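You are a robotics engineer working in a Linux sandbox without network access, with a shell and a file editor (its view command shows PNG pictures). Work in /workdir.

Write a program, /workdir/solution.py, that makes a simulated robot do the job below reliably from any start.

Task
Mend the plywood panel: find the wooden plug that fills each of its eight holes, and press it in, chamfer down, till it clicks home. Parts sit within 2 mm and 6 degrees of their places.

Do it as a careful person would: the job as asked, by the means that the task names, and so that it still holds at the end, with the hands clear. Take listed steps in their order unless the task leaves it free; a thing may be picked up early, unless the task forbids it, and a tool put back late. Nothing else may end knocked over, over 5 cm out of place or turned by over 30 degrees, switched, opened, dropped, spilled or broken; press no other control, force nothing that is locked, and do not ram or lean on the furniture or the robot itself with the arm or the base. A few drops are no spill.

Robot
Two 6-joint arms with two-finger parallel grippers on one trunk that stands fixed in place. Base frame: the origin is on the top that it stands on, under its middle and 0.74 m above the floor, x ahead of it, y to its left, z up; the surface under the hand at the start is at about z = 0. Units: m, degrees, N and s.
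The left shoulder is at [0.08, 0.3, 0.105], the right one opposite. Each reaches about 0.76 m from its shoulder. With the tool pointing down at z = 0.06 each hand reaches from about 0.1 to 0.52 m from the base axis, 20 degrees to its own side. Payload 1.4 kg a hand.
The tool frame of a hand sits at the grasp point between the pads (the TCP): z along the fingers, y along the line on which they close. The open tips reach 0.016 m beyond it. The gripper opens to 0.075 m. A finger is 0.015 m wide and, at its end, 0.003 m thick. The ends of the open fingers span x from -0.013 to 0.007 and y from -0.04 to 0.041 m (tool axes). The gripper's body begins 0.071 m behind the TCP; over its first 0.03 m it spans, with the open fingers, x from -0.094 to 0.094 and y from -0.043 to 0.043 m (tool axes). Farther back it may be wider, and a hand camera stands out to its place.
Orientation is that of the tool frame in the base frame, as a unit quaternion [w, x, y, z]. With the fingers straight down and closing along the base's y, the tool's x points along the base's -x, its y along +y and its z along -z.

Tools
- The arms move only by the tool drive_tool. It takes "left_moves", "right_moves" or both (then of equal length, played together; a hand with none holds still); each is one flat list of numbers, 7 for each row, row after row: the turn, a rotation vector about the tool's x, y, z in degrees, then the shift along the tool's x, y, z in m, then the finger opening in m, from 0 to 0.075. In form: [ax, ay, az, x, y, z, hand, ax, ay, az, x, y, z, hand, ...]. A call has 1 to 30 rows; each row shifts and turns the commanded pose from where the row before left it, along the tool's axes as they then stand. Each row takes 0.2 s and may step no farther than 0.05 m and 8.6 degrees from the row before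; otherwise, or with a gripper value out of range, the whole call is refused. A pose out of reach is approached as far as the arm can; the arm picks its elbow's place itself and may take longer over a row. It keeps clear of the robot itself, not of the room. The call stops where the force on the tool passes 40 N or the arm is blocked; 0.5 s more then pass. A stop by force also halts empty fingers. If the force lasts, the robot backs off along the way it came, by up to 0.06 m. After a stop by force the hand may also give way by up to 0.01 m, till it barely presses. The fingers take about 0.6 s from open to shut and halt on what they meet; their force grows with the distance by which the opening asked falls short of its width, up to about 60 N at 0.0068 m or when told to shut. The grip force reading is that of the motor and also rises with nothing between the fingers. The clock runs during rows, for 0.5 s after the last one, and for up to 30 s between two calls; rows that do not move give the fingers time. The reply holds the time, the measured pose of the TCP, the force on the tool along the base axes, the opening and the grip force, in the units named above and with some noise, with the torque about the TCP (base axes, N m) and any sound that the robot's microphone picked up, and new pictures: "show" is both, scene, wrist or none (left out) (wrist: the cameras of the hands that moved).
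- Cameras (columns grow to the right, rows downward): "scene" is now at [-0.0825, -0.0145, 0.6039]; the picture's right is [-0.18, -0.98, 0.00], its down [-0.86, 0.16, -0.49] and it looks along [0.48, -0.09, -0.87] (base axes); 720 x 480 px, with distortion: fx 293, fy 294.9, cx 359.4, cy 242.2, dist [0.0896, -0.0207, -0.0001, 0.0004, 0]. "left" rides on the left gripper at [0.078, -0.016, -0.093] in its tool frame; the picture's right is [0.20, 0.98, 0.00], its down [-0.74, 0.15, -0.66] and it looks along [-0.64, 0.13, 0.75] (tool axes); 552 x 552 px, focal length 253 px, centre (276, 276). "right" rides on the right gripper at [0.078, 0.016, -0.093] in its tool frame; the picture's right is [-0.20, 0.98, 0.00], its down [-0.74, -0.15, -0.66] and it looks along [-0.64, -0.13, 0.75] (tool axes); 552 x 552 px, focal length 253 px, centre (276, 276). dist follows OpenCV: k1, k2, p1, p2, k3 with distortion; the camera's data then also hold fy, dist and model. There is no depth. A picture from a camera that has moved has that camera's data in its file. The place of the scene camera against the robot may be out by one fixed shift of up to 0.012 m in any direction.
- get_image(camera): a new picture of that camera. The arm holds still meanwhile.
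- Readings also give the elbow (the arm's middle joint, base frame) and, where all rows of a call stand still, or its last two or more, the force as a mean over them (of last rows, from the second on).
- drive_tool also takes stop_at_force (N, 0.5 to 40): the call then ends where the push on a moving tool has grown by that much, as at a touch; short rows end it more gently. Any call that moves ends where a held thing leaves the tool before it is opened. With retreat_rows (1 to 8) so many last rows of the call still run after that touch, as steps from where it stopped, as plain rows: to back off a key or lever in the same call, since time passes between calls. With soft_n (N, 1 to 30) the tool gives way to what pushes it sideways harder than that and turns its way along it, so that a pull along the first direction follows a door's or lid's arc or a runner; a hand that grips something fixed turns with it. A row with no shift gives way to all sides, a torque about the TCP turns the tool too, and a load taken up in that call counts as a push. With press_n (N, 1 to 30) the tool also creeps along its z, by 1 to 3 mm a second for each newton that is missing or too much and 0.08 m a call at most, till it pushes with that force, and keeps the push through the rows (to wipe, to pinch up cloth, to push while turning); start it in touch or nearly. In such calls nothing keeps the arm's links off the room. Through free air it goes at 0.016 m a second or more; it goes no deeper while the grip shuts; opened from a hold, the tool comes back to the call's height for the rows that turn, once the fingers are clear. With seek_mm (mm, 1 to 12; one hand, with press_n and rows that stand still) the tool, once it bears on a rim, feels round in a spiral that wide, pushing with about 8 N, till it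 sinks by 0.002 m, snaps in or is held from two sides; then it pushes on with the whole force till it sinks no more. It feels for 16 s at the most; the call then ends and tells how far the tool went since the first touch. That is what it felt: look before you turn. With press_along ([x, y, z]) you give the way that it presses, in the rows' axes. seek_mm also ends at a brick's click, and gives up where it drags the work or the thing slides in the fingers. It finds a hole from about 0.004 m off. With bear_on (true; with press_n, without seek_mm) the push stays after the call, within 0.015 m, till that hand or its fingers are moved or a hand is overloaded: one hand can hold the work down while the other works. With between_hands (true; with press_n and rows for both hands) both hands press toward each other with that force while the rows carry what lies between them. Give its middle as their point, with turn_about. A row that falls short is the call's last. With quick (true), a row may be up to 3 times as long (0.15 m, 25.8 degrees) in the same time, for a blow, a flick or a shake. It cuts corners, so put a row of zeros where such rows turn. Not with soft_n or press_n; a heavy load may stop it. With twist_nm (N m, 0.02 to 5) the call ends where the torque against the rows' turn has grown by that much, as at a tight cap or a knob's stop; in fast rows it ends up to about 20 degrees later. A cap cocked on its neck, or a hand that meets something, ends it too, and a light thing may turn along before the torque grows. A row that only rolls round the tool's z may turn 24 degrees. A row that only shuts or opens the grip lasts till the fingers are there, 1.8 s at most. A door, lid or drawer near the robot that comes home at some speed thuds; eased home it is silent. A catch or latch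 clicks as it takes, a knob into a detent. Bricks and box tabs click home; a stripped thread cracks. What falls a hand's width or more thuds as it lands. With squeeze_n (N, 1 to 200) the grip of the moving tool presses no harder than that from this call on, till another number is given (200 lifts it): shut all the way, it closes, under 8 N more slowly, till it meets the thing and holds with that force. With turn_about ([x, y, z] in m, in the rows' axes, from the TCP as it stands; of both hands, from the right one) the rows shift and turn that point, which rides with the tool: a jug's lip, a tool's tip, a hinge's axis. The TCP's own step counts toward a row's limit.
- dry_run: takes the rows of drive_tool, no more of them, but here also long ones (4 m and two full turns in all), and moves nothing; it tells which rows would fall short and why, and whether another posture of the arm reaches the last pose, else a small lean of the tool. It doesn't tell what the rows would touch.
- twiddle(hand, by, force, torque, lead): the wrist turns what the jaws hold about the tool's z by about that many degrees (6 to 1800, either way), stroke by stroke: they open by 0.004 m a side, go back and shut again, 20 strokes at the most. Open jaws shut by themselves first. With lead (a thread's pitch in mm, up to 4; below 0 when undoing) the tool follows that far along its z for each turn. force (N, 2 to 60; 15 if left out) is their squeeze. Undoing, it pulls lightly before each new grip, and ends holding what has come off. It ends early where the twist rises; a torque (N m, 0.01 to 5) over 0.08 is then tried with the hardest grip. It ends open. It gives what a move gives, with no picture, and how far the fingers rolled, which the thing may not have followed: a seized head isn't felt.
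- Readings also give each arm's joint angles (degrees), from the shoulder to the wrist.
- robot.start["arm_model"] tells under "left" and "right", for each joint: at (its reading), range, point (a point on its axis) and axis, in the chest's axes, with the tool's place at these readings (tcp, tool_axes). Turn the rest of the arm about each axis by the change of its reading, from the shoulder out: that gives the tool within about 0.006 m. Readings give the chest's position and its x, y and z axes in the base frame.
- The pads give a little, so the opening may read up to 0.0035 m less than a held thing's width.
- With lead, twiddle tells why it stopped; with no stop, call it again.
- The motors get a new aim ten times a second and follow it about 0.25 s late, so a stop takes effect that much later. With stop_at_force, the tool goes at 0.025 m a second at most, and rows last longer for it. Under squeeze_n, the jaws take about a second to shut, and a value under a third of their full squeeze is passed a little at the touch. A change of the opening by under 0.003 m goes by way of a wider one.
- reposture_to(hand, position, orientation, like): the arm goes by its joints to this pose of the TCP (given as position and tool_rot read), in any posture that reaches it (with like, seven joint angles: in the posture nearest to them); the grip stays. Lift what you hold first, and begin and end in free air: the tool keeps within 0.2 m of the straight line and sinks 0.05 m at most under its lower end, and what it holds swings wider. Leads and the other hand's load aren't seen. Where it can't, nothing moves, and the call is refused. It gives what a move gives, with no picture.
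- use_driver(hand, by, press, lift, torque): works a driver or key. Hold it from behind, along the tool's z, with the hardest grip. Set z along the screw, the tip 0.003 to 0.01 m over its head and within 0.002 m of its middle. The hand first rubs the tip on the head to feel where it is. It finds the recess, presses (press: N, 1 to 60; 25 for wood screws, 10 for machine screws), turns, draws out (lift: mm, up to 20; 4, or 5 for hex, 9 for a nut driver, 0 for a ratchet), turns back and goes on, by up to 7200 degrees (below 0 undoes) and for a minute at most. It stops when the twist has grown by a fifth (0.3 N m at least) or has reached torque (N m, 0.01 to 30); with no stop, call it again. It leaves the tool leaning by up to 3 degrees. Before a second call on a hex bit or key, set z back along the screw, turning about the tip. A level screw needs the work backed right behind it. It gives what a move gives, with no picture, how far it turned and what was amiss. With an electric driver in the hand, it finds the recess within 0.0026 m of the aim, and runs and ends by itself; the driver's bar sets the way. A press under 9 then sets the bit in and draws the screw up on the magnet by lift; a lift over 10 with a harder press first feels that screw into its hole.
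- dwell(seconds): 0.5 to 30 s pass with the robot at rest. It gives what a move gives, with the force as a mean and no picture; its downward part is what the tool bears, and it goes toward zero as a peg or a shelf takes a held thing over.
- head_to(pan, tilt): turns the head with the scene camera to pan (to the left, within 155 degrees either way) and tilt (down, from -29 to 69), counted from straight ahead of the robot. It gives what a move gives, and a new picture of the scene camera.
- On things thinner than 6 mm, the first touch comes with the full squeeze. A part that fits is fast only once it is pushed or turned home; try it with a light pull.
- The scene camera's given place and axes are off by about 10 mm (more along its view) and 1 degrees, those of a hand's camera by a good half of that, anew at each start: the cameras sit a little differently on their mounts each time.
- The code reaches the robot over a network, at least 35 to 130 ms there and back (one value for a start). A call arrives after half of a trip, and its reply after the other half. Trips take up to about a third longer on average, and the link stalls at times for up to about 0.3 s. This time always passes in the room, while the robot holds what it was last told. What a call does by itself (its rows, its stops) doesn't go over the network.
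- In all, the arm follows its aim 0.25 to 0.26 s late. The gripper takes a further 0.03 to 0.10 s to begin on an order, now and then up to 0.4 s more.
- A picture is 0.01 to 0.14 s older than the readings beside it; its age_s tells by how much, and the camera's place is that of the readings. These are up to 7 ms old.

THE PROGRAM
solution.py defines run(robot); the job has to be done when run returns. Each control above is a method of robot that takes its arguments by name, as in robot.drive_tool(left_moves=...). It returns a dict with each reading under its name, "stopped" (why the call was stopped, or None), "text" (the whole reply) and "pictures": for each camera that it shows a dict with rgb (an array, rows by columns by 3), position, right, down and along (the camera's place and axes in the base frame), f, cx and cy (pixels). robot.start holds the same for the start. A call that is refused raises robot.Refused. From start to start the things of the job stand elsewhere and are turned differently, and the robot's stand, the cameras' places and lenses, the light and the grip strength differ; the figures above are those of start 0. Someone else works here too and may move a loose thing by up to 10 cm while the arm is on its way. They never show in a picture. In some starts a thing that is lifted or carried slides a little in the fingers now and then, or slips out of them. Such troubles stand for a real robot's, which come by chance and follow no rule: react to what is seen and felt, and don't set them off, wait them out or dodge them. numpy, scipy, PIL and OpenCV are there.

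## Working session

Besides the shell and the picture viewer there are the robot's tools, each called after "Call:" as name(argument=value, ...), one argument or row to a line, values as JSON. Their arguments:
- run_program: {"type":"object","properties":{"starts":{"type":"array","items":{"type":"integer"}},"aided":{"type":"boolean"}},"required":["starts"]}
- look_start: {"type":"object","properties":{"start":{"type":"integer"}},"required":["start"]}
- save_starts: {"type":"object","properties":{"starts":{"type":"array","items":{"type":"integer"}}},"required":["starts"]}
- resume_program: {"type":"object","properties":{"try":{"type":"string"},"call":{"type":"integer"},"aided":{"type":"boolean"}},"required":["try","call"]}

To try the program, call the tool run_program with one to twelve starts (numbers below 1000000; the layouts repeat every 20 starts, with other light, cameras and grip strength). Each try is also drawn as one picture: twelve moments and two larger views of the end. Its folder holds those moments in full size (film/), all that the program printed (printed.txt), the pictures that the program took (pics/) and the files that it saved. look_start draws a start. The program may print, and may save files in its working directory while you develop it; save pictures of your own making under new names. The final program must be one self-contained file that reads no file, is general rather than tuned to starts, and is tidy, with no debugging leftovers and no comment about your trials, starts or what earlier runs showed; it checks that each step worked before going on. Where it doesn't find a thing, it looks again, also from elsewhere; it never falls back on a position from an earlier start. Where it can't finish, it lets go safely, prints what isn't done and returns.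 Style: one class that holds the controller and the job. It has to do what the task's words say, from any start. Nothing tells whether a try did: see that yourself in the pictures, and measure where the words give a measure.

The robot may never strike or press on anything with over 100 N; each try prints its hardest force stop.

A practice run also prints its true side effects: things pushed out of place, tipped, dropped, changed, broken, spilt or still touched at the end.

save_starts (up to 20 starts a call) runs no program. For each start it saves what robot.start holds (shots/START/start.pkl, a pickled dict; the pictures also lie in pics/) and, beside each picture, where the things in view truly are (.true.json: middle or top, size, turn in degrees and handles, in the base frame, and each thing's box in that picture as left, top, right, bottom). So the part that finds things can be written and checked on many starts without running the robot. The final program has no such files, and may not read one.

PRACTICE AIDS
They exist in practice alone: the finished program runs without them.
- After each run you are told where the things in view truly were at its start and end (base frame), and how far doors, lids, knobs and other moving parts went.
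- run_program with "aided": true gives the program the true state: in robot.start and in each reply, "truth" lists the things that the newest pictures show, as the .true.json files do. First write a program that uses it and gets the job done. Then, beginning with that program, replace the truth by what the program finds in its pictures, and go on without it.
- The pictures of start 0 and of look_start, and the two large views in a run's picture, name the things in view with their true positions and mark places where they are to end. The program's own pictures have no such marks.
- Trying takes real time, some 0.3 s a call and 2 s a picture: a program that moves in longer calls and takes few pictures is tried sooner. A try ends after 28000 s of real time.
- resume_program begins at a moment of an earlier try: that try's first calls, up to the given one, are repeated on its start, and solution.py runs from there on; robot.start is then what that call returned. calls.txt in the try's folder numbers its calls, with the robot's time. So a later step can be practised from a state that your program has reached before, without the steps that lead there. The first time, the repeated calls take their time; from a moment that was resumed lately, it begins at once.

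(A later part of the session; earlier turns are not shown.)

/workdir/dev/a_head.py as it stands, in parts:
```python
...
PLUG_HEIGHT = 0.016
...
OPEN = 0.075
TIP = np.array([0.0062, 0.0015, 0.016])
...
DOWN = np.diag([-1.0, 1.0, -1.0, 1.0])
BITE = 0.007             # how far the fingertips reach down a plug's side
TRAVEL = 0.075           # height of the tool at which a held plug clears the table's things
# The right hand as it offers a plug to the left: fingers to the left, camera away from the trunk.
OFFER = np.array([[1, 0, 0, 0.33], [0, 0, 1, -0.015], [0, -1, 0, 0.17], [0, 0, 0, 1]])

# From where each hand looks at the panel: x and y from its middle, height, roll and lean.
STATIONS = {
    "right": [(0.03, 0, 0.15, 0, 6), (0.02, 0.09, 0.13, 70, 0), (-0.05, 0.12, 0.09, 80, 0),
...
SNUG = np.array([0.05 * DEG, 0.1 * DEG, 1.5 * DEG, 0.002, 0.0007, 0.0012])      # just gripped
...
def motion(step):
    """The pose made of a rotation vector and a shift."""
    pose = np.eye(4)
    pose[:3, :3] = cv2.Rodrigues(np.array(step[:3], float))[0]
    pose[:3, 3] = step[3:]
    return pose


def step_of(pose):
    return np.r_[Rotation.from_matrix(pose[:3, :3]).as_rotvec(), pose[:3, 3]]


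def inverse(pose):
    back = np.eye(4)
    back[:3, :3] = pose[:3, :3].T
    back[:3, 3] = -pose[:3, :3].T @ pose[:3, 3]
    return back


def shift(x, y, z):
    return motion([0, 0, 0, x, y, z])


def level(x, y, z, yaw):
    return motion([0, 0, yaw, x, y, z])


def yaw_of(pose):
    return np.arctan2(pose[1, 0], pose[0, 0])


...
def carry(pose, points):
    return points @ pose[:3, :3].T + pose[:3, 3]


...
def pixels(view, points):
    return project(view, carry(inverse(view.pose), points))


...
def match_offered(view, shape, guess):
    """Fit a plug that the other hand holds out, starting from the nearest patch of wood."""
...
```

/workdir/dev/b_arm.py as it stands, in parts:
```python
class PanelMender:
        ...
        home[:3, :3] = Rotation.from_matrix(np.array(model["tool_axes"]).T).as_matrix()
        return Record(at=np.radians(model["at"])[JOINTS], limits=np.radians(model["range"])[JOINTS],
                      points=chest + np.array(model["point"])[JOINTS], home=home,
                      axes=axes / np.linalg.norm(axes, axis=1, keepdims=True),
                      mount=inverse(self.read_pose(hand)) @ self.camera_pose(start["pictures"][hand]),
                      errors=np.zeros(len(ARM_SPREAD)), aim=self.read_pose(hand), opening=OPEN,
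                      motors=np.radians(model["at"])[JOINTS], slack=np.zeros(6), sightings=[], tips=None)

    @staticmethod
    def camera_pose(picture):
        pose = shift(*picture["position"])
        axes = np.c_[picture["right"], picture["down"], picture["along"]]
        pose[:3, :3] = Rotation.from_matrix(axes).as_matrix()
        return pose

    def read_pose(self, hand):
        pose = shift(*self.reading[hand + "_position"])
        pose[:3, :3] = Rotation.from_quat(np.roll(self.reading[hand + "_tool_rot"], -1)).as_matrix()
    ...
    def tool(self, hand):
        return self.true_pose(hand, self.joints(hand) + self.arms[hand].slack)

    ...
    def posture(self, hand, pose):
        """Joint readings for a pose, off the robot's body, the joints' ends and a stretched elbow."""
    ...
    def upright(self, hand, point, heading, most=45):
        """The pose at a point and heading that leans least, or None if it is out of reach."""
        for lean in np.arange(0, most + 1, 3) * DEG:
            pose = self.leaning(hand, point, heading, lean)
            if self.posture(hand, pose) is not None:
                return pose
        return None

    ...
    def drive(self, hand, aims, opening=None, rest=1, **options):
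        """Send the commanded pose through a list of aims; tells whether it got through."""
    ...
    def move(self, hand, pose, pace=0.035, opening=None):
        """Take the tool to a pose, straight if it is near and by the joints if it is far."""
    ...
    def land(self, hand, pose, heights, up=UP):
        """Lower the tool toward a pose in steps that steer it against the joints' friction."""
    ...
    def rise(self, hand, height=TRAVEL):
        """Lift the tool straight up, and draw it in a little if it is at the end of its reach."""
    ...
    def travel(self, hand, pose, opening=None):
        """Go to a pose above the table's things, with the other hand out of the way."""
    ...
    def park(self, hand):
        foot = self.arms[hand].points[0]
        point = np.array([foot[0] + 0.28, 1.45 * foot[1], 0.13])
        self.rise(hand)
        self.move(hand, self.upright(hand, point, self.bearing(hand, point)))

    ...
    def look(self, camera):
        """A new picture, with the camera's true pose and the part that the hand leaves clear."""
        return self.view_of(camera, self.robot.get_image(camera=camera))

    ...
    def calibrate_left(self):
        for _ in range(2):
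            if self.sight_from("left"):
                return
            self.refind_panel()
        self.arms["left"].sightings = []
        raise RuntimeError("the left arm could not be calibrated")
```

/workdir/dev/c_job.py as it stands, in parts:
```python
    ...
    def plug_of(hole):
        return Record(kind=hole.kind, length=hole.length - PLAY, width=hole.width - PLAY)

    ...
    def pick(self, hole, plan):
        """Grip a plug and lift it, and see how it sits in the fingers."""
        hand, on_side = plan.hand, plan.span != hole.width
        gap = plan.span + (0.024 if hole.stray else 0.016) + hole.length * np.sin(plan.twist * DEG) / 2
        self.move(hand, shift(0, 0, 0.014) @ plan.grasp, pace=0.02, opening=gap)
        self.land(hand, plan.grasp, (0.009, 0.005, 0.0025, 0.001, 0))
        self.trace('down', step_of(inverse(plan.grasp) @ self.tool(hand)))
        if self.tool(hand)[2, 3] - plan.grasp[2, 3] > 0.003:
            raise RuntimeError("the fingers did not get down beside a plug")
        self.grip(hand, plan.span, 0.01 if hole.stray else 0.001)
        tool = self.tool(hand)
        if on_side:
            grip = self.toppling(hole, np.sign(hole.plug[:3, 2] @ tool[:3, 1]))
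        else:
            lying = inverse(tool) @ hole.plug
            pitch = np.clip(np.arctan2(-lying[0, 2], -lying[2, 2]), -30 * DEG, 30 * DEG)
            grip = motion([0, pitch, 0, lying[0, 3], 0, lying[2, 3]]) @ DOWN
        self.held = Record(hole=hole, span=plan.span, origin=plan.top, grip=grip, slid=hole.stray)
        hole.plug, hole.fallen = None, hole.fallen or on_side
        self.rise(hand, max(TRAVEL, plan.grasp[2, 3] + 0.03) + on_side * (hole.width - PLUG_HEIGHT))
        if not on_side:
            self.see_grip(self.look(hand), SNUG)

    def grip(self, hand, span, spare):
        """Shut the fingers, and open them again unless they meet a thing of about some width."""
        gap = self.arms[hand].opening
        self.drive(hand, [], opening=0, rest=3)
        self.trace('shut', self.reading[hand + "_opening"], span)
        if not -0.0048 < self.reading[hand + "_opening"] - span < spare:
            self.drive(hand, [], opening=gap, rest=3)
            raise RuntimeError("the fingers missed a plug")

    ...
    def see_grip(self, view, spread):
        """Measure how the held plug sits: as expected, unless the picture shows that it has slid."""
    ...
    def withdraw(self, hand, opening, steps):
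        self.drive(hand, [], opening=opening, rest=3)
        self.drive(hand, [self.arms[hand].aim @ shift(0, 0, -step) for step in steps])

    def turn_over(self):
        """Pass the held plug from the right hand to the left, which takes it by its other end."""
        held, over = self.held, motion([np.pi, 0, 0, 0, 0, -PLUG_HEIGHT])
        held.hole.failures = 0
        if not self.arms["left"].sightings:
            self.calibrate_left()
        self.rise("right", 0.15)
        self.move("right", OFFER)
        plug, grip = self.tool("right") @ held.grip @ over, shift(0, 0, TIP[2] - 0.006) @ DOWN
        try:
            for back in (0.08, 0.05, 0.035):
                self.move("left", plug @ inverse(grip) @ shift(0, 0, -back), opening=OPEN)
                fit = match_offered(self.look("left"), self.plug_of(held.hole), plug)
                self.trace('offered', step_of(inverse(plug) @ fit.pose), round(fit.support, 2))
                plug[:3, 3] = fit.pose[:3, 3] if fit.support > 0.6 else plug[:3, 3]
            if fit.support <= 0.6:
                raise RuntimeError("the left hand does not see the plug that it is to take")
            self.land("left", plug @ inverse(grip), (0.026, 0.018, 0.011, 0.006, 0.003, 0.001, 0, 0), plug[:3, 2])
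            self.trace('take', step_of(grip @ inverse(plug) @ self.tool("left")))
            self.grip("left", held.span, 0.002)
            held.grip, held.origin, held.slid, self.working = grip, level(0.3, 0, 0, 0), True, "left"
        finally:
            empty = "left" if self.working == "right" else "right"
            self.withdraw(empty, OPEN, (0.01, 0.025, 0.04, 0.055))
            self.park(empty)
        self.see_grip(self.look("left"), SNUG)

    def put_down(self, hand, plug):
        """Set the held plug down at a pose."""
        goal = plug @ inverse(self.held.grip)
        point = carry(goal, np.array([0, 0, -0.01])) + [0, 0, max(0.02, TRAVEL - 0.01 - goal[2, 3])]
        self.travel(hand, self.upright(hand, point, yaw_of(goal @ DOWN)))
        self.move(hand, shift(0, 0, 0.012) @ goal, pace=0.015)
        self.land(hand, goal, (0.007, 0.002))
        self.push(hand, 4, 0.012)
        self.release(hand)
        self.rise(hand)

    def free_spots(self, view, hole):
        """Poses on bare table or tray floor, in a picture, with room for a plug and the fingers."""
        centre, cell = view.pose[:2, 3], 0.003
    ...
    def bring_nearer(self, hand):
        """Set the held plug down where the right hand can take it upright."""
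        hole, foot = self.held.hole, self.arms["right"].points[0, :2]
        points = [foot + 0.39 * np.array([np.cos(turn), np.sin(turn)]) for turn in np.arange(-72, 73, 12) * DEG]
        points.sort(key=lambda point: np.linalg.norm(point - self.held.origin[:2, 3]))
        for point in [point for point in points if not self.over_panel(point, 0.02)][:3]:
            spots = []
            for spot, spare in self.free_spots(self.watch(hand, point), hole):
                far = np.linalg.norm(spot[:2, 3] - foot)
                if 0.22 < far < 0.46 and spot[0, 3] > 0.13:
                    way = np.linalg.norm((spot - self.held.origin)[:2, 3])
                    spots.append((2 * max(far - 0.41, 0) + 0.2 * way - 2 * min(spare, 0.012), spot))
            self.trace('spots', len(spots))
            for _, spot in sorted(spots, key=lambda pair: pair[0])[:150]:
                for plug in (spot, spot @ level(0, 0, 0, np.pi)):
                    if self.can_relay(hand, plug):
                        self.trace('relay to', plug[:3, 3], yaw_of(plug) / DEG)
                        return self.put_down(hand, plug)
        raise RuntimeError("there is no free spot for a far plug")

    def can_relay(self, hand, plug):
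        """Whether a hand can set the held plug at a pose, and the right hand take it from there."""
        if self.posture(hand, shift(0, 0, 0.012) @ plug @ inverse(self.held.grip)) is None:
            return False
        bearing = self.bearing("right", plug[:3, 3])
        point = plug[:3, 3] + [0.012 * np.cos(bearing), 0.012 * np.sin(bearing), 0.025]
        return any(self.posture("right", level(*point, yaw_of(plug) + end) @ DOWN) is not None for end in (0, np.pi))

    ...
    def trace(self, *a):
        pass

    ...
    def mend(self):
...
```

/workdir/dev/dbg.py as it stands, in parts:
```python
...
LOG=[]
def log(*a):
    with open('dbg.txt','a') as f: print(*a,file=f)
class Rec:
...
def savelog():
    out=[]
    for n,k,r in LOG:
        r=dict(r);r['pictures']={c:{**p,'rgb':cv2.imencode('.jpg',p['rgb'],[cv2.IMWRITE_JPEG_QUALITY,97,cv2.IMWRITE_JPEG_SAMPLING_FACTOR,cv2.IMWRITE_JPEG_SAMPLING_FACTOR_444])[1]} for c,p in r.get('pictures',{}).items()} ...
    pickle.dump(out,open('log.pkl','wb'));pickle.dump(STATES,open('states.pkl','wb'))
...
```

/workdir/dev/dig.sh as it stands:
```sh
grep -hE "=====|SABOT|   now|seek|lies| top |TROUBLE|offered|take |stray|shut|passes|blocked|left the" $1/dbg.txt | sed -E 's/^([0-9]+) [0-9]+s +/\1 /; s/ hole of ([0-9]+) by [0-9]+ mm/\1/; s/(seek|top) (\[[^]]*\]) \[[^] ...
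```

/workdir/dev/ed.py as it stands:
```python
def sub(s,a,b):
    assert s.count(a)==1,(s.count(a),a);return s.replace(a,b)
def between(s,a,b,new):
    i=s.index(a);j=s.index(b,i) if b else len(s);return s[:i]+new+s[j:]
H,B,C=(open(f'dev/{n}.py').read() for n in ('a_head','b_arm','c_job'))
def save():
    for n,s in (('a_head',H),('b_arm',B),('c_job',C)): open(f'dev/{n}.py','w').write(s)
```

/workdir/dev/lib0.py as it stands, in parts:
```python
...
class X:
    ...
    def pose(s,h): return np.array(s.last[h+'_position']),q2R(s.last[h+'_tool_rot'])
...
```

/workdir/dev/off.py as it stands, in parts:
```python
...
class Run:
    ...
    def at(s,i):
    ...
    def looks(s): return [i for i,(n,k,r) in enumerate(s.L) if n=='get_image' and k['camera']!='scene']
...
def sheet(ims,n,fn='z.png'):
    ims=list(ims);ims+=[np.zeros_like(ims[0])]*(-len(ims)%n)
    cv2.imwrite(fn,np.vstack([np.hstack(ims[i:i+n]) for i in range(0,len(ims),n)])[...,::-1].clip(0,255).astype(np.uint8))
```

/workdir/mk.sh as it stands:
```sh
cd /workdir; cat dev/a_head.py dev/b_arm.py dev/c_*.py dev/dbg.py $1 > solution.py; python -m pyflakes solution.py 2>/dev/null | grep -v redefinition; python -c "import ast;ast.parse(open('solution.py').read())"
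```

```bash
cd /workdir; sh dev/dig.sh runs/028_start37 520; cat dev/off.py
```

```text
45  round25 1 |shut 0.0234 0.0254 |SABOTAGE flip |offered [-2.1 4.9 0.1 4.7 1.4 -7.8] 0.89 |offered [-1.8 6.1 -0. -0. -0.5 0. ] 0.87 |offered [-3.9 6.1 -0. -0.1 0.2 0.1] 0.86 |take [-0.1 0. -0. 0.5 -0. -0.2] |shut 0.0294 0.0254 |TROUBLE the fingers missed a plug
88  round25 2 |shut 0.0237 0.0254 |seek [ 0.1 -0. -0.9 0.3 0.2 -0.2] False |lies [ 1.3 -0.3 0. -0.9 -0.4 0. ] 1.0 |top [-0. -0.1 0.1 1.9 -0.2 7.7] True | now [([0.313, -0.441, 0.025], 0)]
125  oval62 1 |shut 0.0289 0.0305 |SABOTAGE side | now [([0.251, 0.044, 0.012], 0)]
148  oval62 2 |stray [[1.05, 48, ([ 0.232, -0.083, 0.01 ])]] |shut 0.0287 0.0305 |seek [-0. 0.4 -0.1 -0.9 0.2 -0.7] True | now [([0.216, -0.45, 0.025], 0)]
174  boat59 1 |shut 0.0165 0.0184 | now [([0.262, 0.065, 0.012], 0)]
198  boat59 2 |shut 0.0167 0.0184 |SABOTAGE flip |offered [-0.6 3.7 0.1 4.3 0.3 -5. ] 0.85 |offered [ 0.8 -0.5 1.4 0.6 0.7 -6.2] 0.83 |offered [-6.1 0.6 0.5 3.2 1. -3. ] 0.85 |take [ 0.1 -0.1 0.1 0.5 -0.6 0.1] |shut 0.0247 0.0184 |TROUBLE the fingers missed a plug
242  boat59 3 |shut 0.0166 0.0184 |seek [-0.8 0.3 -0.4 0.1 -1. 2.2] False |lies [-0. 0.9 0. -1. -0.1 0.4] 1.0 |top [-0.3 0.1 0. 0.7 1.3 6.9] True | now [([0.21, -0.24, 0.025], 0)]
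279  round20 1 |shut 0.0187 0.0204 | now [([0.228, 0.077, 0.012], 0)]
303  round20 2 |shut 0.0184 0.0204 |SABOTAGE side | now [([0.222, 0.072, 0.012], 0)]
327  round20 3 |stray [[1.48, 4, ([0.204, 0.076, 0.016])]] |shut 0.0183 0.0204 |seek [ 0.1 0.7 -0.5 0.3 -0.2 -0.6] False |lies [-0.8 1.7 -0. -0.9 0.5 0.3] 0.99 |top [-0.1 0.5 0.2 0.2 -0.1 7.1] True | now [([0.242, -0.333, 0.025], 0)]
364  round40 1 |shut 0.038 0.0403 | now [([0.262, 0.061, 0.012], 0)]
388  round40 2 |shut 0.0383 0.0403 |SABOTAGE flip |offered [-1. 5.6 0.1 4.4 0.7 -4.9] 0.92 |offered [-1.9 5.3 -0. 0.4 -0.2 -0.5] 0.92 |offered [-1.1 5.4 0. -0.5 -0.1 0.6] 0.93 |take [-0.2 -0.1 0.3 0. 1.5 0.4] |shut 0.0445 0.0403 |TROUBLE the fingers missed a plug
432  round40 3 |shut 0.0387 0.0403 |seek [-0.1 -0.5 -0. 0. 0. -1.4] True | now [([0.32, -0.226, 0.025], 0)]
458  boat82 1 |shut 0.0264 0.0282 | now [([0.251, -0.678, 0.012], 0)]
484  round30 1 |shut 0.0284 0.0304 |SABOTAGE side |TROUBLE a place is out of the right hand's reach |TROUBLE a place is out of the right hand's reach |TROUBLE a place is out of the right hand's reach
503  round30 2 |stray [[1.49, 4, ([ 0.252, -0.638, 0.016])]] |stray [[1.43, 6, ([ 0.25 , -0.638, 0.018])]] |shut 0.0287 0.0304 | now [([0.294, -0.626, 0.012], 180)]
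528  round30 3 |stray [[1.42, 5, ([ 0.277, -0.627, 0.018])]] |shut 0.0285 0.0304 | now [([0.3, -0.622, 0.012], 180)]
553  round30 4 |stray [[1.44, 4, ([ 0.283, -0.623, 0.017])]] |shut 0.0282 0.0304 |seek [-0.3 0.7 -0.3 -0.3 -1. 1. ] False |lies [-1.7 3.3 -0. 1.1 0.3 -4.6] 0.94 |top [ 0.2 -0. 0.3 0.1 -0.8 7.2] False |top [ 0.2 0.3 0.3 3.6 -0.2 7.3] False | now [([0.229, -0.134, 0.025], 180)]
590  round30 5 |stray [[1.4, 6, ([ 0.209, -0.133, 0.033])], [0.91, 80, ([ 0.211, -0.24 , 0.042])]] |shut 0.0287 0.0304 | now [([0.317, -0.031, 0.008], 180)]
613  round30 6 |stray [[1.45, 5, ([ 0.296, -0.028, 0.017])]] |shut 0.0286 0.0304 |seek [-0.8 0.7 -0.5 -1.1 -0.8 0.1] False |lies [-0.1 3.1 -0. 1.2 0.3 -4.8] 0.95 |top [0. 0.4 0.1 1.8 0.4 7.3] False |top [0.1 0.7 0.2 3.9 0.7 7.2] False | now [([0.229, -0.134, 0.025], 180)]
650  round30 7 |stray [[1.31, 4, ([ 0.209, -0.133, 0.033])], [0.72, 74, ([ 0.212, -0.238, 0.043])]] |shut 0.0287 0.0304 | now [([0.315, -0.03, 0.008], 180)]
673  round30 8 |stray [[1.49, 4, ([ 0.295, -0.027, 0.017])]] |shut 0.0284 0.0304 |seek [-0.1 0.3 -0.9 0.2 -0. 1.2] False |lies [-1.5 3.1 -0. 1.3 0.8 -4.3] 0.94 |top [ 0.2 0.2 -0.2 0.5 0.6 7.3] False |top [ 0.2 0.5 -0.2 1.4 0.8 7.9] False | now [([0.229, -0.134, 0.025], 180)]
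import pickle,sys,types,glob
g={'__name__':'sol'}
exec(compile(''.join(open(f).read() for f in ['dev/a_head.py','dev/b_arm.py']+sorted(glob.glob('dev/c_*.py'))),'sol','exec'),g)
globals().update({k:v for k,v in g.items() if k!='__name__'});G=g
np.set_printoptions(precision=4,suppress=True,linewidth=200)
def fmt(s): return np.round(np.r_[np.degrees(s[:3]),s[3:]*1e3],1)
class Run:
    def __init__(s,name):
        d=glob.glob(f'runs/{name}*')[0];s.L=pickle.load(open(d+'/log.pkl','rb'));s.S=pickle.load(open(d+'/states.pkl','rb'))
    def at(s,i):
        import copy
        m=PanelMender.__new__(PanelMender);vars(m).update(copy.deepcopy(s.S[max(k for k in s.S if k<=i)]))
        m.reading=next(r for n,k,r in s.L[i::-1] if 'time' in r)
        n,k,r=s.L[i];v=None
        for h,a in m.arms.items():
            if not hasattr(a,'slack'): a.slack=np.zeros(6);a.motors=m.joints(h)
        if not hasattr(s,'gains'):
            st=dict(s.L[0][2]);st['pictures']={c:{**p,'rgb':cv2.imdecode(p['rgb'],1)} for c,p in st['pictures'].items()}
            s.gains=PanelMender(Record(start=st)).gains if 'arm_model' in st else m.gains
        m.gains=s.gains
        if n=='get_image':
            r=dict(r);r['pictures']={c:{**p,'rgb':cv2.imdecode(p['rgb'],1)} for c,p in r['pictures'].items()};v=m.view_of(k['camera'],r)
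        return m,v
    def looks(s): return [i for i,(n,k,r) in enumerate(s.L) if n=='get_image' and k['camera']!='scene']
def crop(v,pose,shape,S=4,H=60,W=45):
    pts,_=plug_edges(shape,(inverse(pose)@v.pose)[:3,3]);uv=pixels(v,carry(pose,pts));c=np.clip(uv.mean(0).astype(int),[W,H],[552-W,552-H])
    im=cv2.resize(v.rgb[c[1]-H:c[1]+H,c[0]-W:c[0]+W],None,fx=S,fy=S,interpolation=cv2.INTER_CUBIC).clip(0,255).astype(np.uint8).copy()
    for u in uv: cv2.circle(im,tuple(np.round((u-c+[W,H]+0.5)*S-0.5).astype(int)),1,(0,255,0),-1)
    return im
def sheet(ims,n,fn='z.png'):
    ims=list(ims);ims+=[np.zeros_like(ims[0])]*(-len(ims)%n)
    cv2.imwrite(fn,np.vstack([np.hstack(ims[i:i+n]) for i in range(0,len(ims),n)])[...,::-1].clip(0,255).astype(np.uint8))
```

```bash
cd /workdir; grep -n ">>" runs/028_start37/dbg.txt | grep -v "snap\|grown\|sank\|sinks" | cut -c1-260 | head -30; awk '$1>=484 && $1<=504' runs/028_start37/dbg.txt | cut -c1-220
```

```text
47:84       >> stopped in row 4 (right hand): the force on the tool changed by as much as was asked; the commanded pose now l  
62:110       >> stopped in row 2 (right hand): the force on the tool changed by as much as was asked; the commanded pose now l  
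82:143       >> stopped in row 5 (right hand): the force on the tool changed by as much as was asked; the commanded pose now l  
111:193       >> stopped in row 4 (left hand): the force on the tool changed by as much as was asked; the commanded pose now li  
134:238       >> stopped in row 3 (right hand): the force on the tool changed by as much as was asked; the commanded pose now l  
148:264       >> stopped in row 2 (right hand): the force on the tool changed by as much as was asked; the commanded pose now l  
164:298       >> stopped in row 4 (left hand): the force on the tool changed by as much as was asked; the commanded pose now li  
192:349       >> stopped in row 2 (right hand): the force on the tool changed by as much as was asked; the commanded pose now l  
208:383       >> stopped in row 5 (left hand): the force on the tool changed by as much as was asked; the commanded pose now li  
230:428       >> stopped in row 3 (right hand): the force on the tool changed by as much as was asked; the commanded pose now l  
259:479       >> stopped in row 1 (right hand): the force on the tool changed by as much as was asked; the commanded pose now l  
279:500       >> stopped in row 5 (right hand): the force on the tool changed by as much as was asked; the commanded pose now l  
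295:523       >> stopped in row 4 (right hand): the force on the tool changed by as much as was asked; the commanded pose now l  
313:548       >> stopped in row 3 (right hand): the force on the tool changed by as much as was asked; the commanded pose now l  
328:574       >> stopped in row 2 (right hand): the force on the tool passed its limit at 40 N (the readings are from after the  ['the right tool went since the first touch: [0.0001, -0.0002, -0.0042]', 'stops so far: 1, the hardest at 40 N']
331:586       >> stopped in row 8 (right hand): the force on the tool changed by as much as was asked; the commanded pose now l  ['stops so far: 1, the hardest at 40 N']
333:587       >> stopped in row 11 (right hand): the force on the tool changed by as much as was asked; the commanded pose now   ['stops so far: 1, the hardest at 40 N']
346:608       >> stopped in row 3 (right hand): the force on the tool changed by as much as was asked; the commanded pose now l  ['stops so far: 1, the hardest at 40 N']
363:646       >> stopped in row 9 (right hand): the force on the tool changed by as much as was asked; the commanded pose now l  ['stops so far: 1, the hardest at 40 N']
365:647       >> stopped in row 10 (right hand): the force on the tool changed by as much as was asked; the commanded pose now   ['stops so far: 1, the hardest at 40 N']
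378:668       >> stopped in row 3 (right hand): the force on the tool changed by as much as was asked; the commanded pose now l  ['stops so far: 1, the hardest at 40 N']
392:695       >> stopped in row 2 (right hand): the force on the tool changed by as much as was asked; the commanded pose now l  ['stops so far: 1, the hardest at 40 N']
395:707       >> stopped in row 9 (right hand): the force on the tool changed by as much as was asked; the commanded pose now l  ['stops so far: 1, the hardest at 40 N']
397:708       >> stopped in row 11 (right hand): the force on the tool changed by as much as was asked; the commanded pose now   ['stops so far: 1, the hardest at 40 N']
484 762s ===== round hole of 30 by 30 mm 1
486 765s blob [ 0.236 -0.674] [[82, 0.05, 0.96, 20.1]]
486 765s blob [ 0.256 -0.626] [[30, 0.07, 0.98, 19.7]]
486 765s plan right True 1.0041 [ 0.2553 -0.6274  0.0197] 73.7125
492 771s down [ 0.1  0.2 -0.2  0.8  0.1  0.9]
493 773s shut 0.0284 0.0304
495 774s grip [-0.   0.  -0.  -0.7 -0.5  0.4] 0.99
497 776s spots 372
497 776s relay to [ 0.2793 -0.6237  0.02  ] 180.0
497 776s TROUBLE a place is out of the right hand's reach
499 778s spots 366
499 778s relay to [ 0.2794 -0.6236  0.02  ] 180.0
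499 778s TROUBLE a place is out of the right hand's reach
499 778s TROUBLE a place is out of the right hand's reach
500       >> stopped in row 5 (right hand): the force on the tool changed by as much as was asked; the commanded pose now l  
503 784s ===== round hole of 30 by 30 mm 2
```

```bash
cd /workdir; sh dev/dig.sh runs/028_start39 330 | grep -E "offered|TROUBLE"; cat > dev/t47.py <<'E'
exec(open('dev/off.py').read())
for name in ['028_start39','028_start37','026_start35','026_start36','026_start38','026_start42']:
    R=Run(name); m,_=R.at(len(R.L)-3)
    if name==('028_start39'): print(np.degrees(m.arms['left'].limits).round().T)
    for x,y,z in [(0.33,-0.015,0.17),(0.33,-0.04,0.17),(0.36,-0.02,0.17),(0.33,0.02,0.17)]:
        O=OFFER.copy();O[:3,3]=x,y,z
        plug=O@shift(0,0,TIP[2]-BITE)@DOWN@motion([np.pi,0,0,0,0,-PLUG_HEIGHT]);grip=shift(0,0,TIP[2]-0.006)@DOWN
        js=[m.posture('right',O)]+[m.posture('left',plug@inverse(grip)@shift(0,0,-b)) for b in (0.09,0.06,0)]
        print(name[-2:],x,y,[None if j is None else np.degrees(j).round().astype(int).tolist() for j in js] if name[-2:] in('39',) else [j is not None for j in js])
E
python dev/t47.py; grep -h "lies" runs/026*/dbg.txt runs/028*/dbg.txt | awk '{gsub(/[\[\]]/," ");print $(NF-1)}' | sort -n | tr '\n' ' '
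```

```text
45  boat83 1 |shut 0.0268 0.0283 |SABOTAGE flip |offered [ 1.3 2.4 0.5 4.9 3.8 -10.7] 0.86 |offered [-5.8 0.7 0.2 1.9 0.6 -1.4] 0.89 |offered [-6.8 -0.4 -0.3 0.4 -1.2 -0.5] 0.88 |take [ 0.1 0.3 -0.1 0.5 -0.4 -0.1] |shut 0.035 0.0283 |TROUBLE the fingers missed a plug
186  round30 1 |shut 0.0289 0.0305 |SABOTAGE flip |offered [-0.6 5.4 0.1 4.4 3.7 -7.7] 0.91 |offered [-1.3 5.9 -0. 0.1 -0.1 0. ] 0.89 |offered [ 0.3 6.3 0. -0.4 -0.5 0.6] 0.87 |take [ 0. 0.3 0. 0.6 -0.4 0.4] |shut 0.0361 0.0305 |TROUBLE the fingers missed a plug
374  oval46 1 |shut 0.0189 0.0206 |SABOTAGE flip |offered [ 1.4 5.1 0.6 4.3 3.4 -5.8] 0.92 |offered [ 0.5 4.2 0.9 0.1 0.1 -0.2] 0.95 |offered [ 2.1 4.3 0.8 -0.4 -0.3 0.6] 0.88 |take [-0.2 0.3 0.4 0.2 2.3 -0.2] |shut 0.0189 0.0206 | now [([0.303, 0.027, 0.012], 180)]
557  oval46 6 |stray [[1.41, 5, ([ 0.402, -0.116, 0.032])]] |shut 0.0188 0.0206 |TROUBLE a place is out of the left hand's reach
584  oval46 7 |stray [[1.45, 6, ([0.29 , 0.037, 0.019])]] |shut 0.019 0.0206 |seek [-3.8 -0.4 -1.1 0.3 -0.2 5.5] False |seek [-3.6 -0.3 -0.5 2.4 0.2 6. ] False |seek [-3.6 -0.2 -0.8 1.6 0.5 5.8] False |offered [-0. 2. -0.4 5.7 3.1 -5.1] 1.0 |offered [-0.2 1.5 -0.6 0.5 -0.2 -1.1] 1.0 |offered [-0.5 1.4 -0.2 0. -0.1 0.4] 0.99 |tak
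662  oval46 8 |shut 0.0189 0.0206 |seek [-4. -0.3 -0.1 0.3 -0.7 4.8] False |seek [-4.2 -0.5 -0.6 1.8 -1.6 5.3] False |seek [-3.6 0.3 -1.5 0.6 -0.3 5.5] False |offered [ 0.1 2.1 0.2 5. 3.6 -4.8] 1.0 |offered [-0.2 1.4 0.1 0.4 -0.1 -0.2] 0.99 |offered [-0.3 1.4 0.1 -0.3 -0.1 -0.1] 1.0 |take [-0. 0.2 -0. 1. 0.4 -0.1] |shut 0.0265 0
[[-148.  -88.    2.  -88.    2. -118.]
 [ 173.  118.  175.   88.  178.  118.]]
39 0.33 -0.015 [[27, 2, 154, -68, 30, -91], [7, 0, 157, -67, 6, -89], [14, 1, 156, -67, 13, -88], [27, 5, 151, -67, 25, -88]]
39 0.33 -0.04 [[22, 0, 156, -68, 25, -90], [13, 0, 156, -67, 12, -88], [19, 2, 154, -67, 18, -88], [31, 7, 149, -67, 30, -88]]
39 0.36 -0.02 [[23, 7, 149, -67, 26, -90], [7, 6, 150, -67, 6, -89], [14, 7, 149, -67, 12, -88], [25, 10, 145, -66, 24, -88]]
39 0.33 0.02 [[34, 5, 150, -67, 36, -91], None, None, [19, 2, 154, -67, 18, -88]]
37 0.33 -0.015 [True, True, True, True]
37 0.33 -0.04 [True, True, True, True]
37 0.36 -0.02 [True, True, True, True]
37 0.33 0.02 [True, False, True, True]
35 0.33 -0.015 [True, True, True, True]
35 0.33 -0.04 [True, True, True, True]
35 0.36 -0.02 [True, True, True, True]
35 0.33 0.02 [True, False, True, True]
36 0.33 -0.015 [True, True, True, True]
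36 0.33 -0.04 [True, True, True, True]
36 0.36 -0.02 [True, True, True, True]
36 0.33 0.02 [True, False, True, True]
38 0.33 -0.015 [True, False, True, True]
38 0.33 -0.04 [True, True, True, True]
38 0.36 -0.02 [True, False, True, True]
38 0.33 0.02 [True, False, False, True]
42 0.33 -0.015 [True, True, True, True]
42 0.33 -0.04 [True, True, True, True]
42 0.36 -0.02 [True, True, True, True]
42 0.33 0.02 [True, False, False, True]
-4.8 -4.6 -4.3 -3.7 -2.9 -1.8 -1.4 -1.3 -1.3 -1.2 -1.1 -0.7 -0.7 -0.6 -0.5 -0.5 -0.4 -0.3 -0.2 -0.2 -0.2 -0.1 -0.1 0. 0.1 0.2 0.3 0.3 0.3 0.4 0.4 0.4 0.4 0.6 0.6 0.6 1. 1.1 1.2 1.3 1.3 1.4 1.4 1.4 1.6 1.6 1.7 3.8 4.4 
```

```bash
cd /workdir; cat > /tmp/p1.py <<'E'
exec(open('dev/ed.py').read())
H=sub(H,"[0, 0, 1, -0.015]","[0, 0, 1, -0.045]")
C=between(C,"    def grip(self, hand, span, spare):","    @staticmethod\n    def toppling",'''    def grip(self, hand, span, spare, **options):
        """Shut the fingers on a thing of some width; if they meet none, open them and give the miss."""
        gap = self.arms[hand].opening
        self.drive(hand, [], opening=0, rest=3, **options)
        miss = self.reading[hand + "_opening"] - span
        self.trace('shut', self.reading[hand + "_opening"], span)
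        if -0.0048 < miss < spare:
            return 0
        self.drive(hand, [], opening=gap, rest=3)
        return miss

''')
C=sub(C,'''        self.grip(hand, plan.span, 0.01 if hole.stray else 0.001)
''','''        if self.grip(hand, plan.span, 0.01 if hole.stray else 0.001):
            raise RuntimeError("the fingers missed a plug")
''')
C=between(C,"    def turn_over(self):","    def put_down",'''    def turn_over(self):
        """Pass the held plug from the right hand to the left, which takes it by its other end."""
        held = self.held
        held.hole.failures -= 1
        if not self.arms["left"].sightings:
            self.calibrate_left()
        self.rise("right", 0.15)
        self.move("right", OFFER)
        try:
            held.grip = self.take_offered(self.tool("right") @ held.grip @ OVER)
            held.origin, held.slid, held.hole.failures, self.working = level(0.3, 0, 0, 0), True, 0, "left"
        finally:
            self.drive("left", [], rest=2, squeeze_n=200)
            empty = "left" if self.working == "right" else "right"
            self.withdraw(empty, OPEN, (0.01, 0.025, 0.04, 0.055))
            self.park(empty)
        self.see_grip(self.look("left"), SNUG)

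    def take_offered(self, plug):
        """Close the left hand gently on the free end of the offered plug; gives the grip."""
        grip = shift(0, 0, TIP[2] - 0.004) @ DOWN
        for back in (0.08, 0.05, 0.035):
            self.move("left", plug @ inverse(grip) @ shift(0, 0, -back), opening=OPEN)
            fit = match_offered(self.look("left"), self.plug_of(self.held.hole), plug)
            self.trace('offered', step_of(inverse(plug) @ fit.pose), round(fit.support, 2))
            plug[:3, 3] = fit.pose[:3, 3] if fit.support > 0.6 else plug[:3, 3]
        if fit.support <= 0.6:
            raise RuntimeError("the left hand does not see the plug that it is to take")
        self.land("left", plug @ inverse(grip), (0.026, 0.018, 0.011, 0.006), plug[:3, 2])
        for _ in range(4):
            self.land("left", plug @ inverse(grip), (0.003, 0.001, 0, 0), plug[:3, 2])
            self.trace('take', step_of(grip @ inverse(plug) @ self.tool("left")))
            miss = self.grip("left", self.held.span, 0.002, squeeze_n=25)
            if not miss:
                return shift(0, 0, -0.002) @ grip
            # Too wide is on the other hand's fingertips, too narrow is short of the plug.
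            plug = plug @ shift(0, 0, 0.0025 * np.sign(miss))
        raise RuntimeError("the left hand could not take the plug")

    def hover_over(self, hand, goal):
        """An upright pose from which the tool comes down to a goal, or None."""
        point = carry(goal, np.array([0, 0, -0.01])) + [0, 0, max(0.02, TRAVEL - 0.01 - goal[2, 3])]
        return self.upright(hand, point, yaw_of(goal @ DOWN))

''')
C=sub(C,'''        point = carry(goal, np.array([0, 0, -0.01])) + [0, 0, max(0.02, TRAVEL - 0.01 - goal[2, 3])]
        self.travel(hand, self.upright(hand, point, yaw_of(goal @ DOWN)))
''','''        self.travel(hand, self.hover_over(hand, goal))
''')
C=sub(C,'''        if self.posture(hand, shift(0, 0, 0.012) @ plug @ inverse(self.held.grip)) is None:
            return False
''','''        goal = plug @ inverse(self.held.grip)
        if self.posture(hand, shift(0, 0, 0.012) @ goal) is None or self.hover_over(hand, goal) is None:
            return False
''')
C=sub(C,'''        points.sort(key=lambda point: np.linalg.norm(point - self.held.origin[:2, 3]))
''','''        points.sort(key=lambda point: np.linalg.norm(point - self.held.origin[:2, 3]))
        room = 0.012 if self.held.span == hole.width else 0.045     # a leaning hand needs more
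''')
C=sub(C,"2 * min(spare, 0.012), spot","2 * min(spare, room), spot")
H=sub(H,"\n# From where each hand","OVER = np.array([[1, 0, 0, 0], [0, -1, 0, 0], [0, 0, -1, -PLUG_HEIGHT], [0, 0, 0, 1]])   # a plug turned over\n\n# From where each hand")
save()
E
python /tmp/p1.py; cat > dev/e12.py <<'E'
class Exp(Dev):
    def insert(s,hole):
        if not getattr(hole,'once',False):
            hole.once=True;s.n+=1;mode=s.modes[s.n%len(s.modes)];log('SABOTAGE',mode)
            if mode=='flip':
                s.turn_over();hole.fallen=True;hole.failures=s.prefail;s.bring_nearer('left');return True
        return super().insert(hole)
    def serve(s,hole):
        super().serve(hole)
        s.look('scene');log('   now',[(t['centre'],t['tilt']) for t in LOG[-1][2]['truth'] if hole.kind in t['name'] and abs(t['size'][0]+0.0005-hole.length)<0.0015])
        if len(LOG)>s.limit: raise KeyboardInterrupt
def run(robot):
    try:
        m=Exp(Rec(robot));m.n=-1;m.modes=['flip'];m.prefail=2;m.limit=750;m.mend()
    except BaseException: log(traceback.format_exc())
    savelog()
E
sh mk.sh dev/e12.py
```

```text
(no output)
```

Call:
run_program(
  starts=[40],
  aided=true,
)

```text
start 40: the program ran to its end; ended at 1388 s after 812 calls; force stops 0; side effects: none; picture: runs/029_start40/film.png
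truly, at the start (base frame, m): plywood panel middle [0.353, -0.269, 0.012], turned -91.0 degrees; small boat plug middle [0.374, 0.083, 0.012], turned -125.0 degrees; tiny round plug middle [0.404, 0.167, 0.012], turned -111.0 degrees; large oval plug middle [0.327, 0.176, 0.012], turned -103.0 degrees; small oval plug middle [0.367, -0.696, 0.012], turned -126.0 degrees; large round plug middle [0.469, 0.134, 0.012], turned -111.0 degrees; large boat plug middle [0.291, -0.652, 0.012], turned -79.0 degrees; small round plug middle [0.298, 0.085, 0.012], turned -111.0 degrees; plug tray middle [0.383, 0.111, 0.006], turned -111.0 degrees; sound board middle [0.666, 0.054, 0.036], turned -90.0 degrees; plug tray middle [0.363, -0.654, 0.006], turned -91.0 degrees; sound board middle [0.67, 0.051, 0.012], turned -89.0 degrees
truly, at the end (base frame, m): plywood panel middle [0.353, -0.269, 0.012], turned -91.0 degrees; medium round plug middle [0.305, -0.11, 0.025], turned -10.0 degrees; small boat plug middle [0.286, 0.0, 0.008], turned -179.0 degrees; tiny round plug middle [0.404, 0.167, 0.012], turned -111.0 degrees; large oval plug middle [0.327, 0.176, 0.012], turned -103.0 degrees; small oval plug middle [0.367, -0.696, 0.012], turned -126.0 degrees; large round plug middle [0.469, 0.134, 0.012], turned -111.0 degrees; large boat plug middle [0.413, -0.324, 0.029], turned 87.0 degrees; small round plug middle [0.383, -0.419, 0.025], turned 4.0 degrees; plug tray middle [0.383, 0.111, 0.006], turned -111.0 degrees; plug tray middle [0.363, -0.654, 0.006], turned -91.0 degrees; sound board middle [0.666, 0.054, 0.036], turned -90.0 degrees; sound board middle [0.67, 0.051, 0.012], turned -89.0 degrees
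Trouble: a place is out of the left hand's reach
```

```bash
cd /workdir; sh dev/dig.sh runs/029_start40 900 | sed -E 's/\|offered \[[^]]*\]/|o/g; s/\|take \[[^]]*\]//g; s/\|stray \[\[([0-9.]+, [0-9]+)[^|]*/|stray \1 /g'
```

```text
47  boat82 1 |shut 0.0264 0.0283 |SABOTAGE flip |o 0.87 |o 0.92 |o 0.91  |shut 0.0337 0.0283  |shut 0.0269 0.0283 | now [([0.265, -0.001, 0.008], 180)]
99  boat82 2 |stray 1.42, 9 |shut 0.0265 0.0283 | now [([0.288, -0.007, 0.008], 180)]
127  boat82 3 |stray 1.35, 6 |shut 0.0266 0.0283 | now [([0.263, 0.005, 0.008], 180)]
153  boat82 4 |stray 1.41, 6 |shut 0.0267 0.0283 |seek [ 2.5 2.4 -0.3 -1.8 -1. 3.5] False |lies [ 2.7 9.5 -1.2 1.6 -1.3 -2. ] 0.94 | now [([0.414, -0.324, 0.031], 171)]
182  boat82 5 |stray 1.4, 13 |shut 0.0267 0.0283 |TROUBLE a place is out of the left hand's reach
211  boat82 6 |stray 1.38, 3 |shut 0.0266 0.0283 | now [([0.198, -0.645, 0.008], 180)]
236  boat82 7 |stray 1.43, 7 |shut 0.0264 0.0283 | now [([0.182, -0.638, 0.008], 180)]
261  boat82 8 |stray 1.44, 6 |shut 0.0262 0.0283 |seek [ 2.3 1.9 -0.2 0.2 0.1 3.1] False |lies [ 1.3 3.7 -2.2 -0.6 -1.8 -4.6] 0.68 | now [([0.413, -0.324, 0.029], 165)]
290  round30 1 |shut 0.0288 0.0303 |SABOTAGE flip |o 0.96 |o 0.94 |o 0.95  |shut 0.0346 0.0303  |shut 0.0287 0.0303 | now [([0.293, -0.009, 0.008], 180)]
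341  round30 2 |stray 1.45, 5 |shut 0.0285 0.0303 |seek [ 0.9 0.1 0. -1.7 -0. 6.5] False |seek [ 0.4 -0. -0.6 0.1 -0.1 5.6] False |seek [ 0.1 -0.3 -0.1 -0.2 0.2 -0.2] False |lies [-3. 3.1 0. -0.5 1.2 -1.6] 0.83 |top [ 0.1 0.4 -0.1 2.6 -0.4 7.1] False |top [ 0.2 0.4 -0.1 6.9 -0.8 5.5] False | now [([0.305, -0.11, 0.025], 180)]
404  round30 3 |stray 1.27, 14 |shut 0.0285 0.0303 |o 0.93 |o 0.92 |o 0.96  |shut 0.0288 0.0303 | now [([0.283, -0.002, 0.008], 0)]
449  round30 4 |stray 1.49, 2 |shut 0.0285 0.0303 |seek [ 0.2 -0.3 0.2 -0.1 0.1 0.5] False |lies [-1.4 -1.9 -0. -0.2 0.7 -1.4] 0.97 |top [ 0.1 0.3 0.1 2. -0.3 6.1] True | now [([0.305, -0.11, 0.025], 0)]
487  round25 1 |shut 0.0234 0.0253 |SABOTAGE flip |o 0.94 |o 0.92 |o 0.88  |shut 0.0309 0.0253  |shut 0.0297 0.0253  |shut 0.0237 0.0253 | now [([0.283, -0.003, 0.008], 180)]
545  round25 2 |stray 1.41, 4 |shut 0.0232 0.0253 | now [([0.277, 0.004, 0.008], 180)]
572  round25 3 |stray 1.43, 4 |shut 0.0235 0.0253 | now [([0.274, 0.002, 0.008], 180)]
597  round25 4 |stray 1.45, 3 |shut 0.0233 0.0253 |seek [-0.4 0.6 -0.1 -0.6 -0.4 2.2] False |lies [ 7.3 2.1 -0. 0.3 -1.1 -3.6] 0.85 |top [-0.2 -0.2 -0.1 0.9 0.2 7. ] False |top [-0.4 -0.2 -0.1 4.3 -0.6 7.5] False | now [([0.383, -0.419, 0.025], 180)]
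635  round25 5 |stray 1.27, 13 |shut 0.0233 0.0253 |o 0.96 |o 0.94 |o 0.97  |shut 0.0288 0.0253  |shut 0.0238 0.0253 | now [([0.286, -0.003, 0.008], 0)]
686  round25 6 |stray 1.48, 1 |shut 0.0236 0.0253 |seek [-0. 0. 0.2 0.7 -0.4 0.1] False |lies [ 2.8 0.5 0. -1.4 -0.6 1.4] 0.97 |top [-0. -0.2 0.1 1.8 -0.3 6.4] True | now [([0.383, -0.419, 0.025], 0)]
724  boat58 1 |shut 0.0166 0.0183 | now [([0.285, -0.008, 0.008], 0)]
748  boat58 2 |shut 0.0165 0.0183 |SABOTAGE flip |o 0.83 |o 0.86 |o 0.93  |shut 0.0249 0.0183  |shut 0.0239 0.0183  |shut 0.0226 0.0183  |shut 0.0169 0.0183 | now [([0.286, 0.0, 0.008], 180)]
```

```bash
cd /workdir; awk '($1>=99 && $1<=165)||($1>=545 && $1<=600)' runs/029_start40/dbg.txt | grep -E "=====|blob|plan|grip|slid|relay|panel" | cut -c1-150
```

```text
99 195s ===== boat hole of 82 by 28 mm 2
102 204s blob [0.268 0.002] [[82, 0.05, 0.8, 9.7], [62, 0.29, 0.3, 11.9]]
102 204s blob [0.372 0.083] [[58, 0.27, 0.98, 19.2], [82, 0.33, 0.36, 17.7]]
102 204s plan right True 0.6559 [0.2716 0.0033 0.0097] 31.0892
111 217s grip [ 0.  -0.  -0.3 -0.2 -0.8  2.4] 0.66
111 217s    slid [ -0.  -11.7  -1.   -1.5  -0.2  -1.9] 0.67
114 223s grip [-0.  -0.1  0.1  0.2  0.3  0.4] 0.71
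114 223s    slid [ 0.  -1.   2.8  0.2 -0.7  0.7] 0.7
114 223s panel [-0.   0.  -0.1  0.  -0.3  0.1] 1.0 207 1.0 17
117 229s relay to [ 0.2947 -0.0017  0.016 ] 0.0
127 242s ===== boat hole of 82 by 28 mm 3
129 244s blob [ 0.292 -0.003] [[82, 0.05, 0.74, 9.9], [62, 0.31, 0.27, 11.5]]
129 244s blob [0.3   0.087] [[25, 0.09, 0.99, 20.0], [30, 0.11, 0.38, 17.5]]
129 244s blob [0.402 0.166] [[20, 0.24, 0.98, 19.5], [46, 0.17, 0.54, 17.9]]
129 244s plan right True 1.301 [ 0.2947 -0.0035  0.0099] -0.1718
138 257s grip [-0.  -0.  -0.  -0.1 -0.8  1.7] 0.7
138 257s    slid [-0.  -6.3  0.5  0.7 -1.1 -1.4] 0.75
140 260s grip [-0.  -0.1  0.4  0.3  0.2  0.4] 0.64
140 260s    slid [ 0.   0.2  2.5 -0.3 -0.5  1.5] 0.63
140 260s panel [ 0.   0.   0.  -0.2 -0.1  0.1] 1.0 215 1.0 24
143 266s relay to [0.2677 0.0115 0.016 ] 150.0
153 280s ===== boat hole of 82 by 28 mm 4
155 287s blob [0.266 0.011] [[82, 0.05, 0.77, 10.1], [62, 0.29, 0.26, 11.3]]
155 287s blob [0.299 0.089] [[25, 0.08, 1.0, 19.8], [30, 0.14, 0.34, 18.9]]
155 287s plan right True 2.1961 [0.2688 0.0086 0.0101] -30.4622
164 300s grip [-0.  -0.   0.1 -0.4 -0.8  1.9] 0.86
545 952s ===== round hole of 25 by 25 mm 2
548 961s blob [ 0.286 -0.002] [[25, 0.04, 0.92, 15.7], [20, 0.41, 0.33, 15.7]]
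548 961s blob [0.374 0.082] [[58, 0.27, 0.93, 17.6], [46, 0.34, 0.4, 16.6]]
548 961s blob [0.402 0.162] [[25, 0.21, 0.56, 17.1], [46, 0.24, 0.54, 17.4]]
548 961s plan right True 0.0126 [ 0.2876 -0.0003  0.0157] 44.9015
557 973s grip [-0.   0.  -0.   0.6  0.1 -0.1] 0.86
559 977s grip [ 0.  -0.   0.  -0.2 -0.2  0.2] 0.77
559 977s    slid [ 0.   6.6  0.  -1.   0.   2.6] 0.98
559 977s panel [ 0.  -0.1  0.1 -0.9  0.7  0.2] 0.71 220 1.0 43
562 982s relay to [0.2788 0.007  0.016 ] 0.0
572 994s ===== round hole of 25 by 25 mm 3
574 998s blob [0.28  0.006] [[25, 0.05, 0.84, 15.2], [20, 0.28, 0.38, 21.4]]
574 998s blob [0.373 0.083] [[58, 0.25, 0.96, 18.0], [82, 0.42, 0.39, 17.8]]
574 998s blob [0.402 0.165] [[25, 0.13, 0.71, 17.5], [46, 0.24, 0.55, 17.7]]
574 998s plan right True 0.008 [0.2815 0.0079 0.0152] 43.8088
583 1010s grip [-0.   0.  -0.   0.3 -0.  -0.1] 0.81
585 1014s grip [ 0.  -0.   0.  -0.2 -0.1  0.2] 0.72
585 1014s    slid [-0.   7.5 -0.  -1.3 -0.   3.1] 0.91
585 1014s panel [ 0.1 -0.1  0.  -0.1 -0.1  0.2] 0.71 224 1.0 43
587 1019s relay to [0.2775 0.0063 0.016 ] 0.0
597 1032s ===== round hole of 25 by 25 mm 4
599 1035s blob [0.277 0.004] [[25, 0.03, 0.91, 15.6], [20, 0.49, 0.34, 13.8]]
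599 1035s blob [0.374 0.083] [[58, 0.27, 0.98, 18.5], [82, 0.4, 0.4, 17.9]]
599 1035s plan right True 0.0114 [0.2787 0.0062 0.0156] 43.5687
```

```bash
cd /workdir; cat > dev/t48.py <<'E'
exec(open('dev/off.py').read())
R=Run('029_start40');ims=[]
for c in (57,111,138,557,583,698,458,353):
    c=min(R.looks(),key=lambda i:abs(i-c));m,v=R.at(c)
    if not m.held: print(c,'none');continue
    p=v.tool@m.held.grip;cc=pixels(v,p[None,:3,3])[0].astype(int)
    ims.append(cv2.resize(v.rgb[cc[1]-60:cc[1]+60,cc[0]-45:cc[0]+45],None,fx=4,fy=4,interpolation=cv2.INTER_CUBIC));print(c)
sheet(ims,4)
E
python dev/t48.py
```

```text
58
111
138
557
583
698
461
353
```

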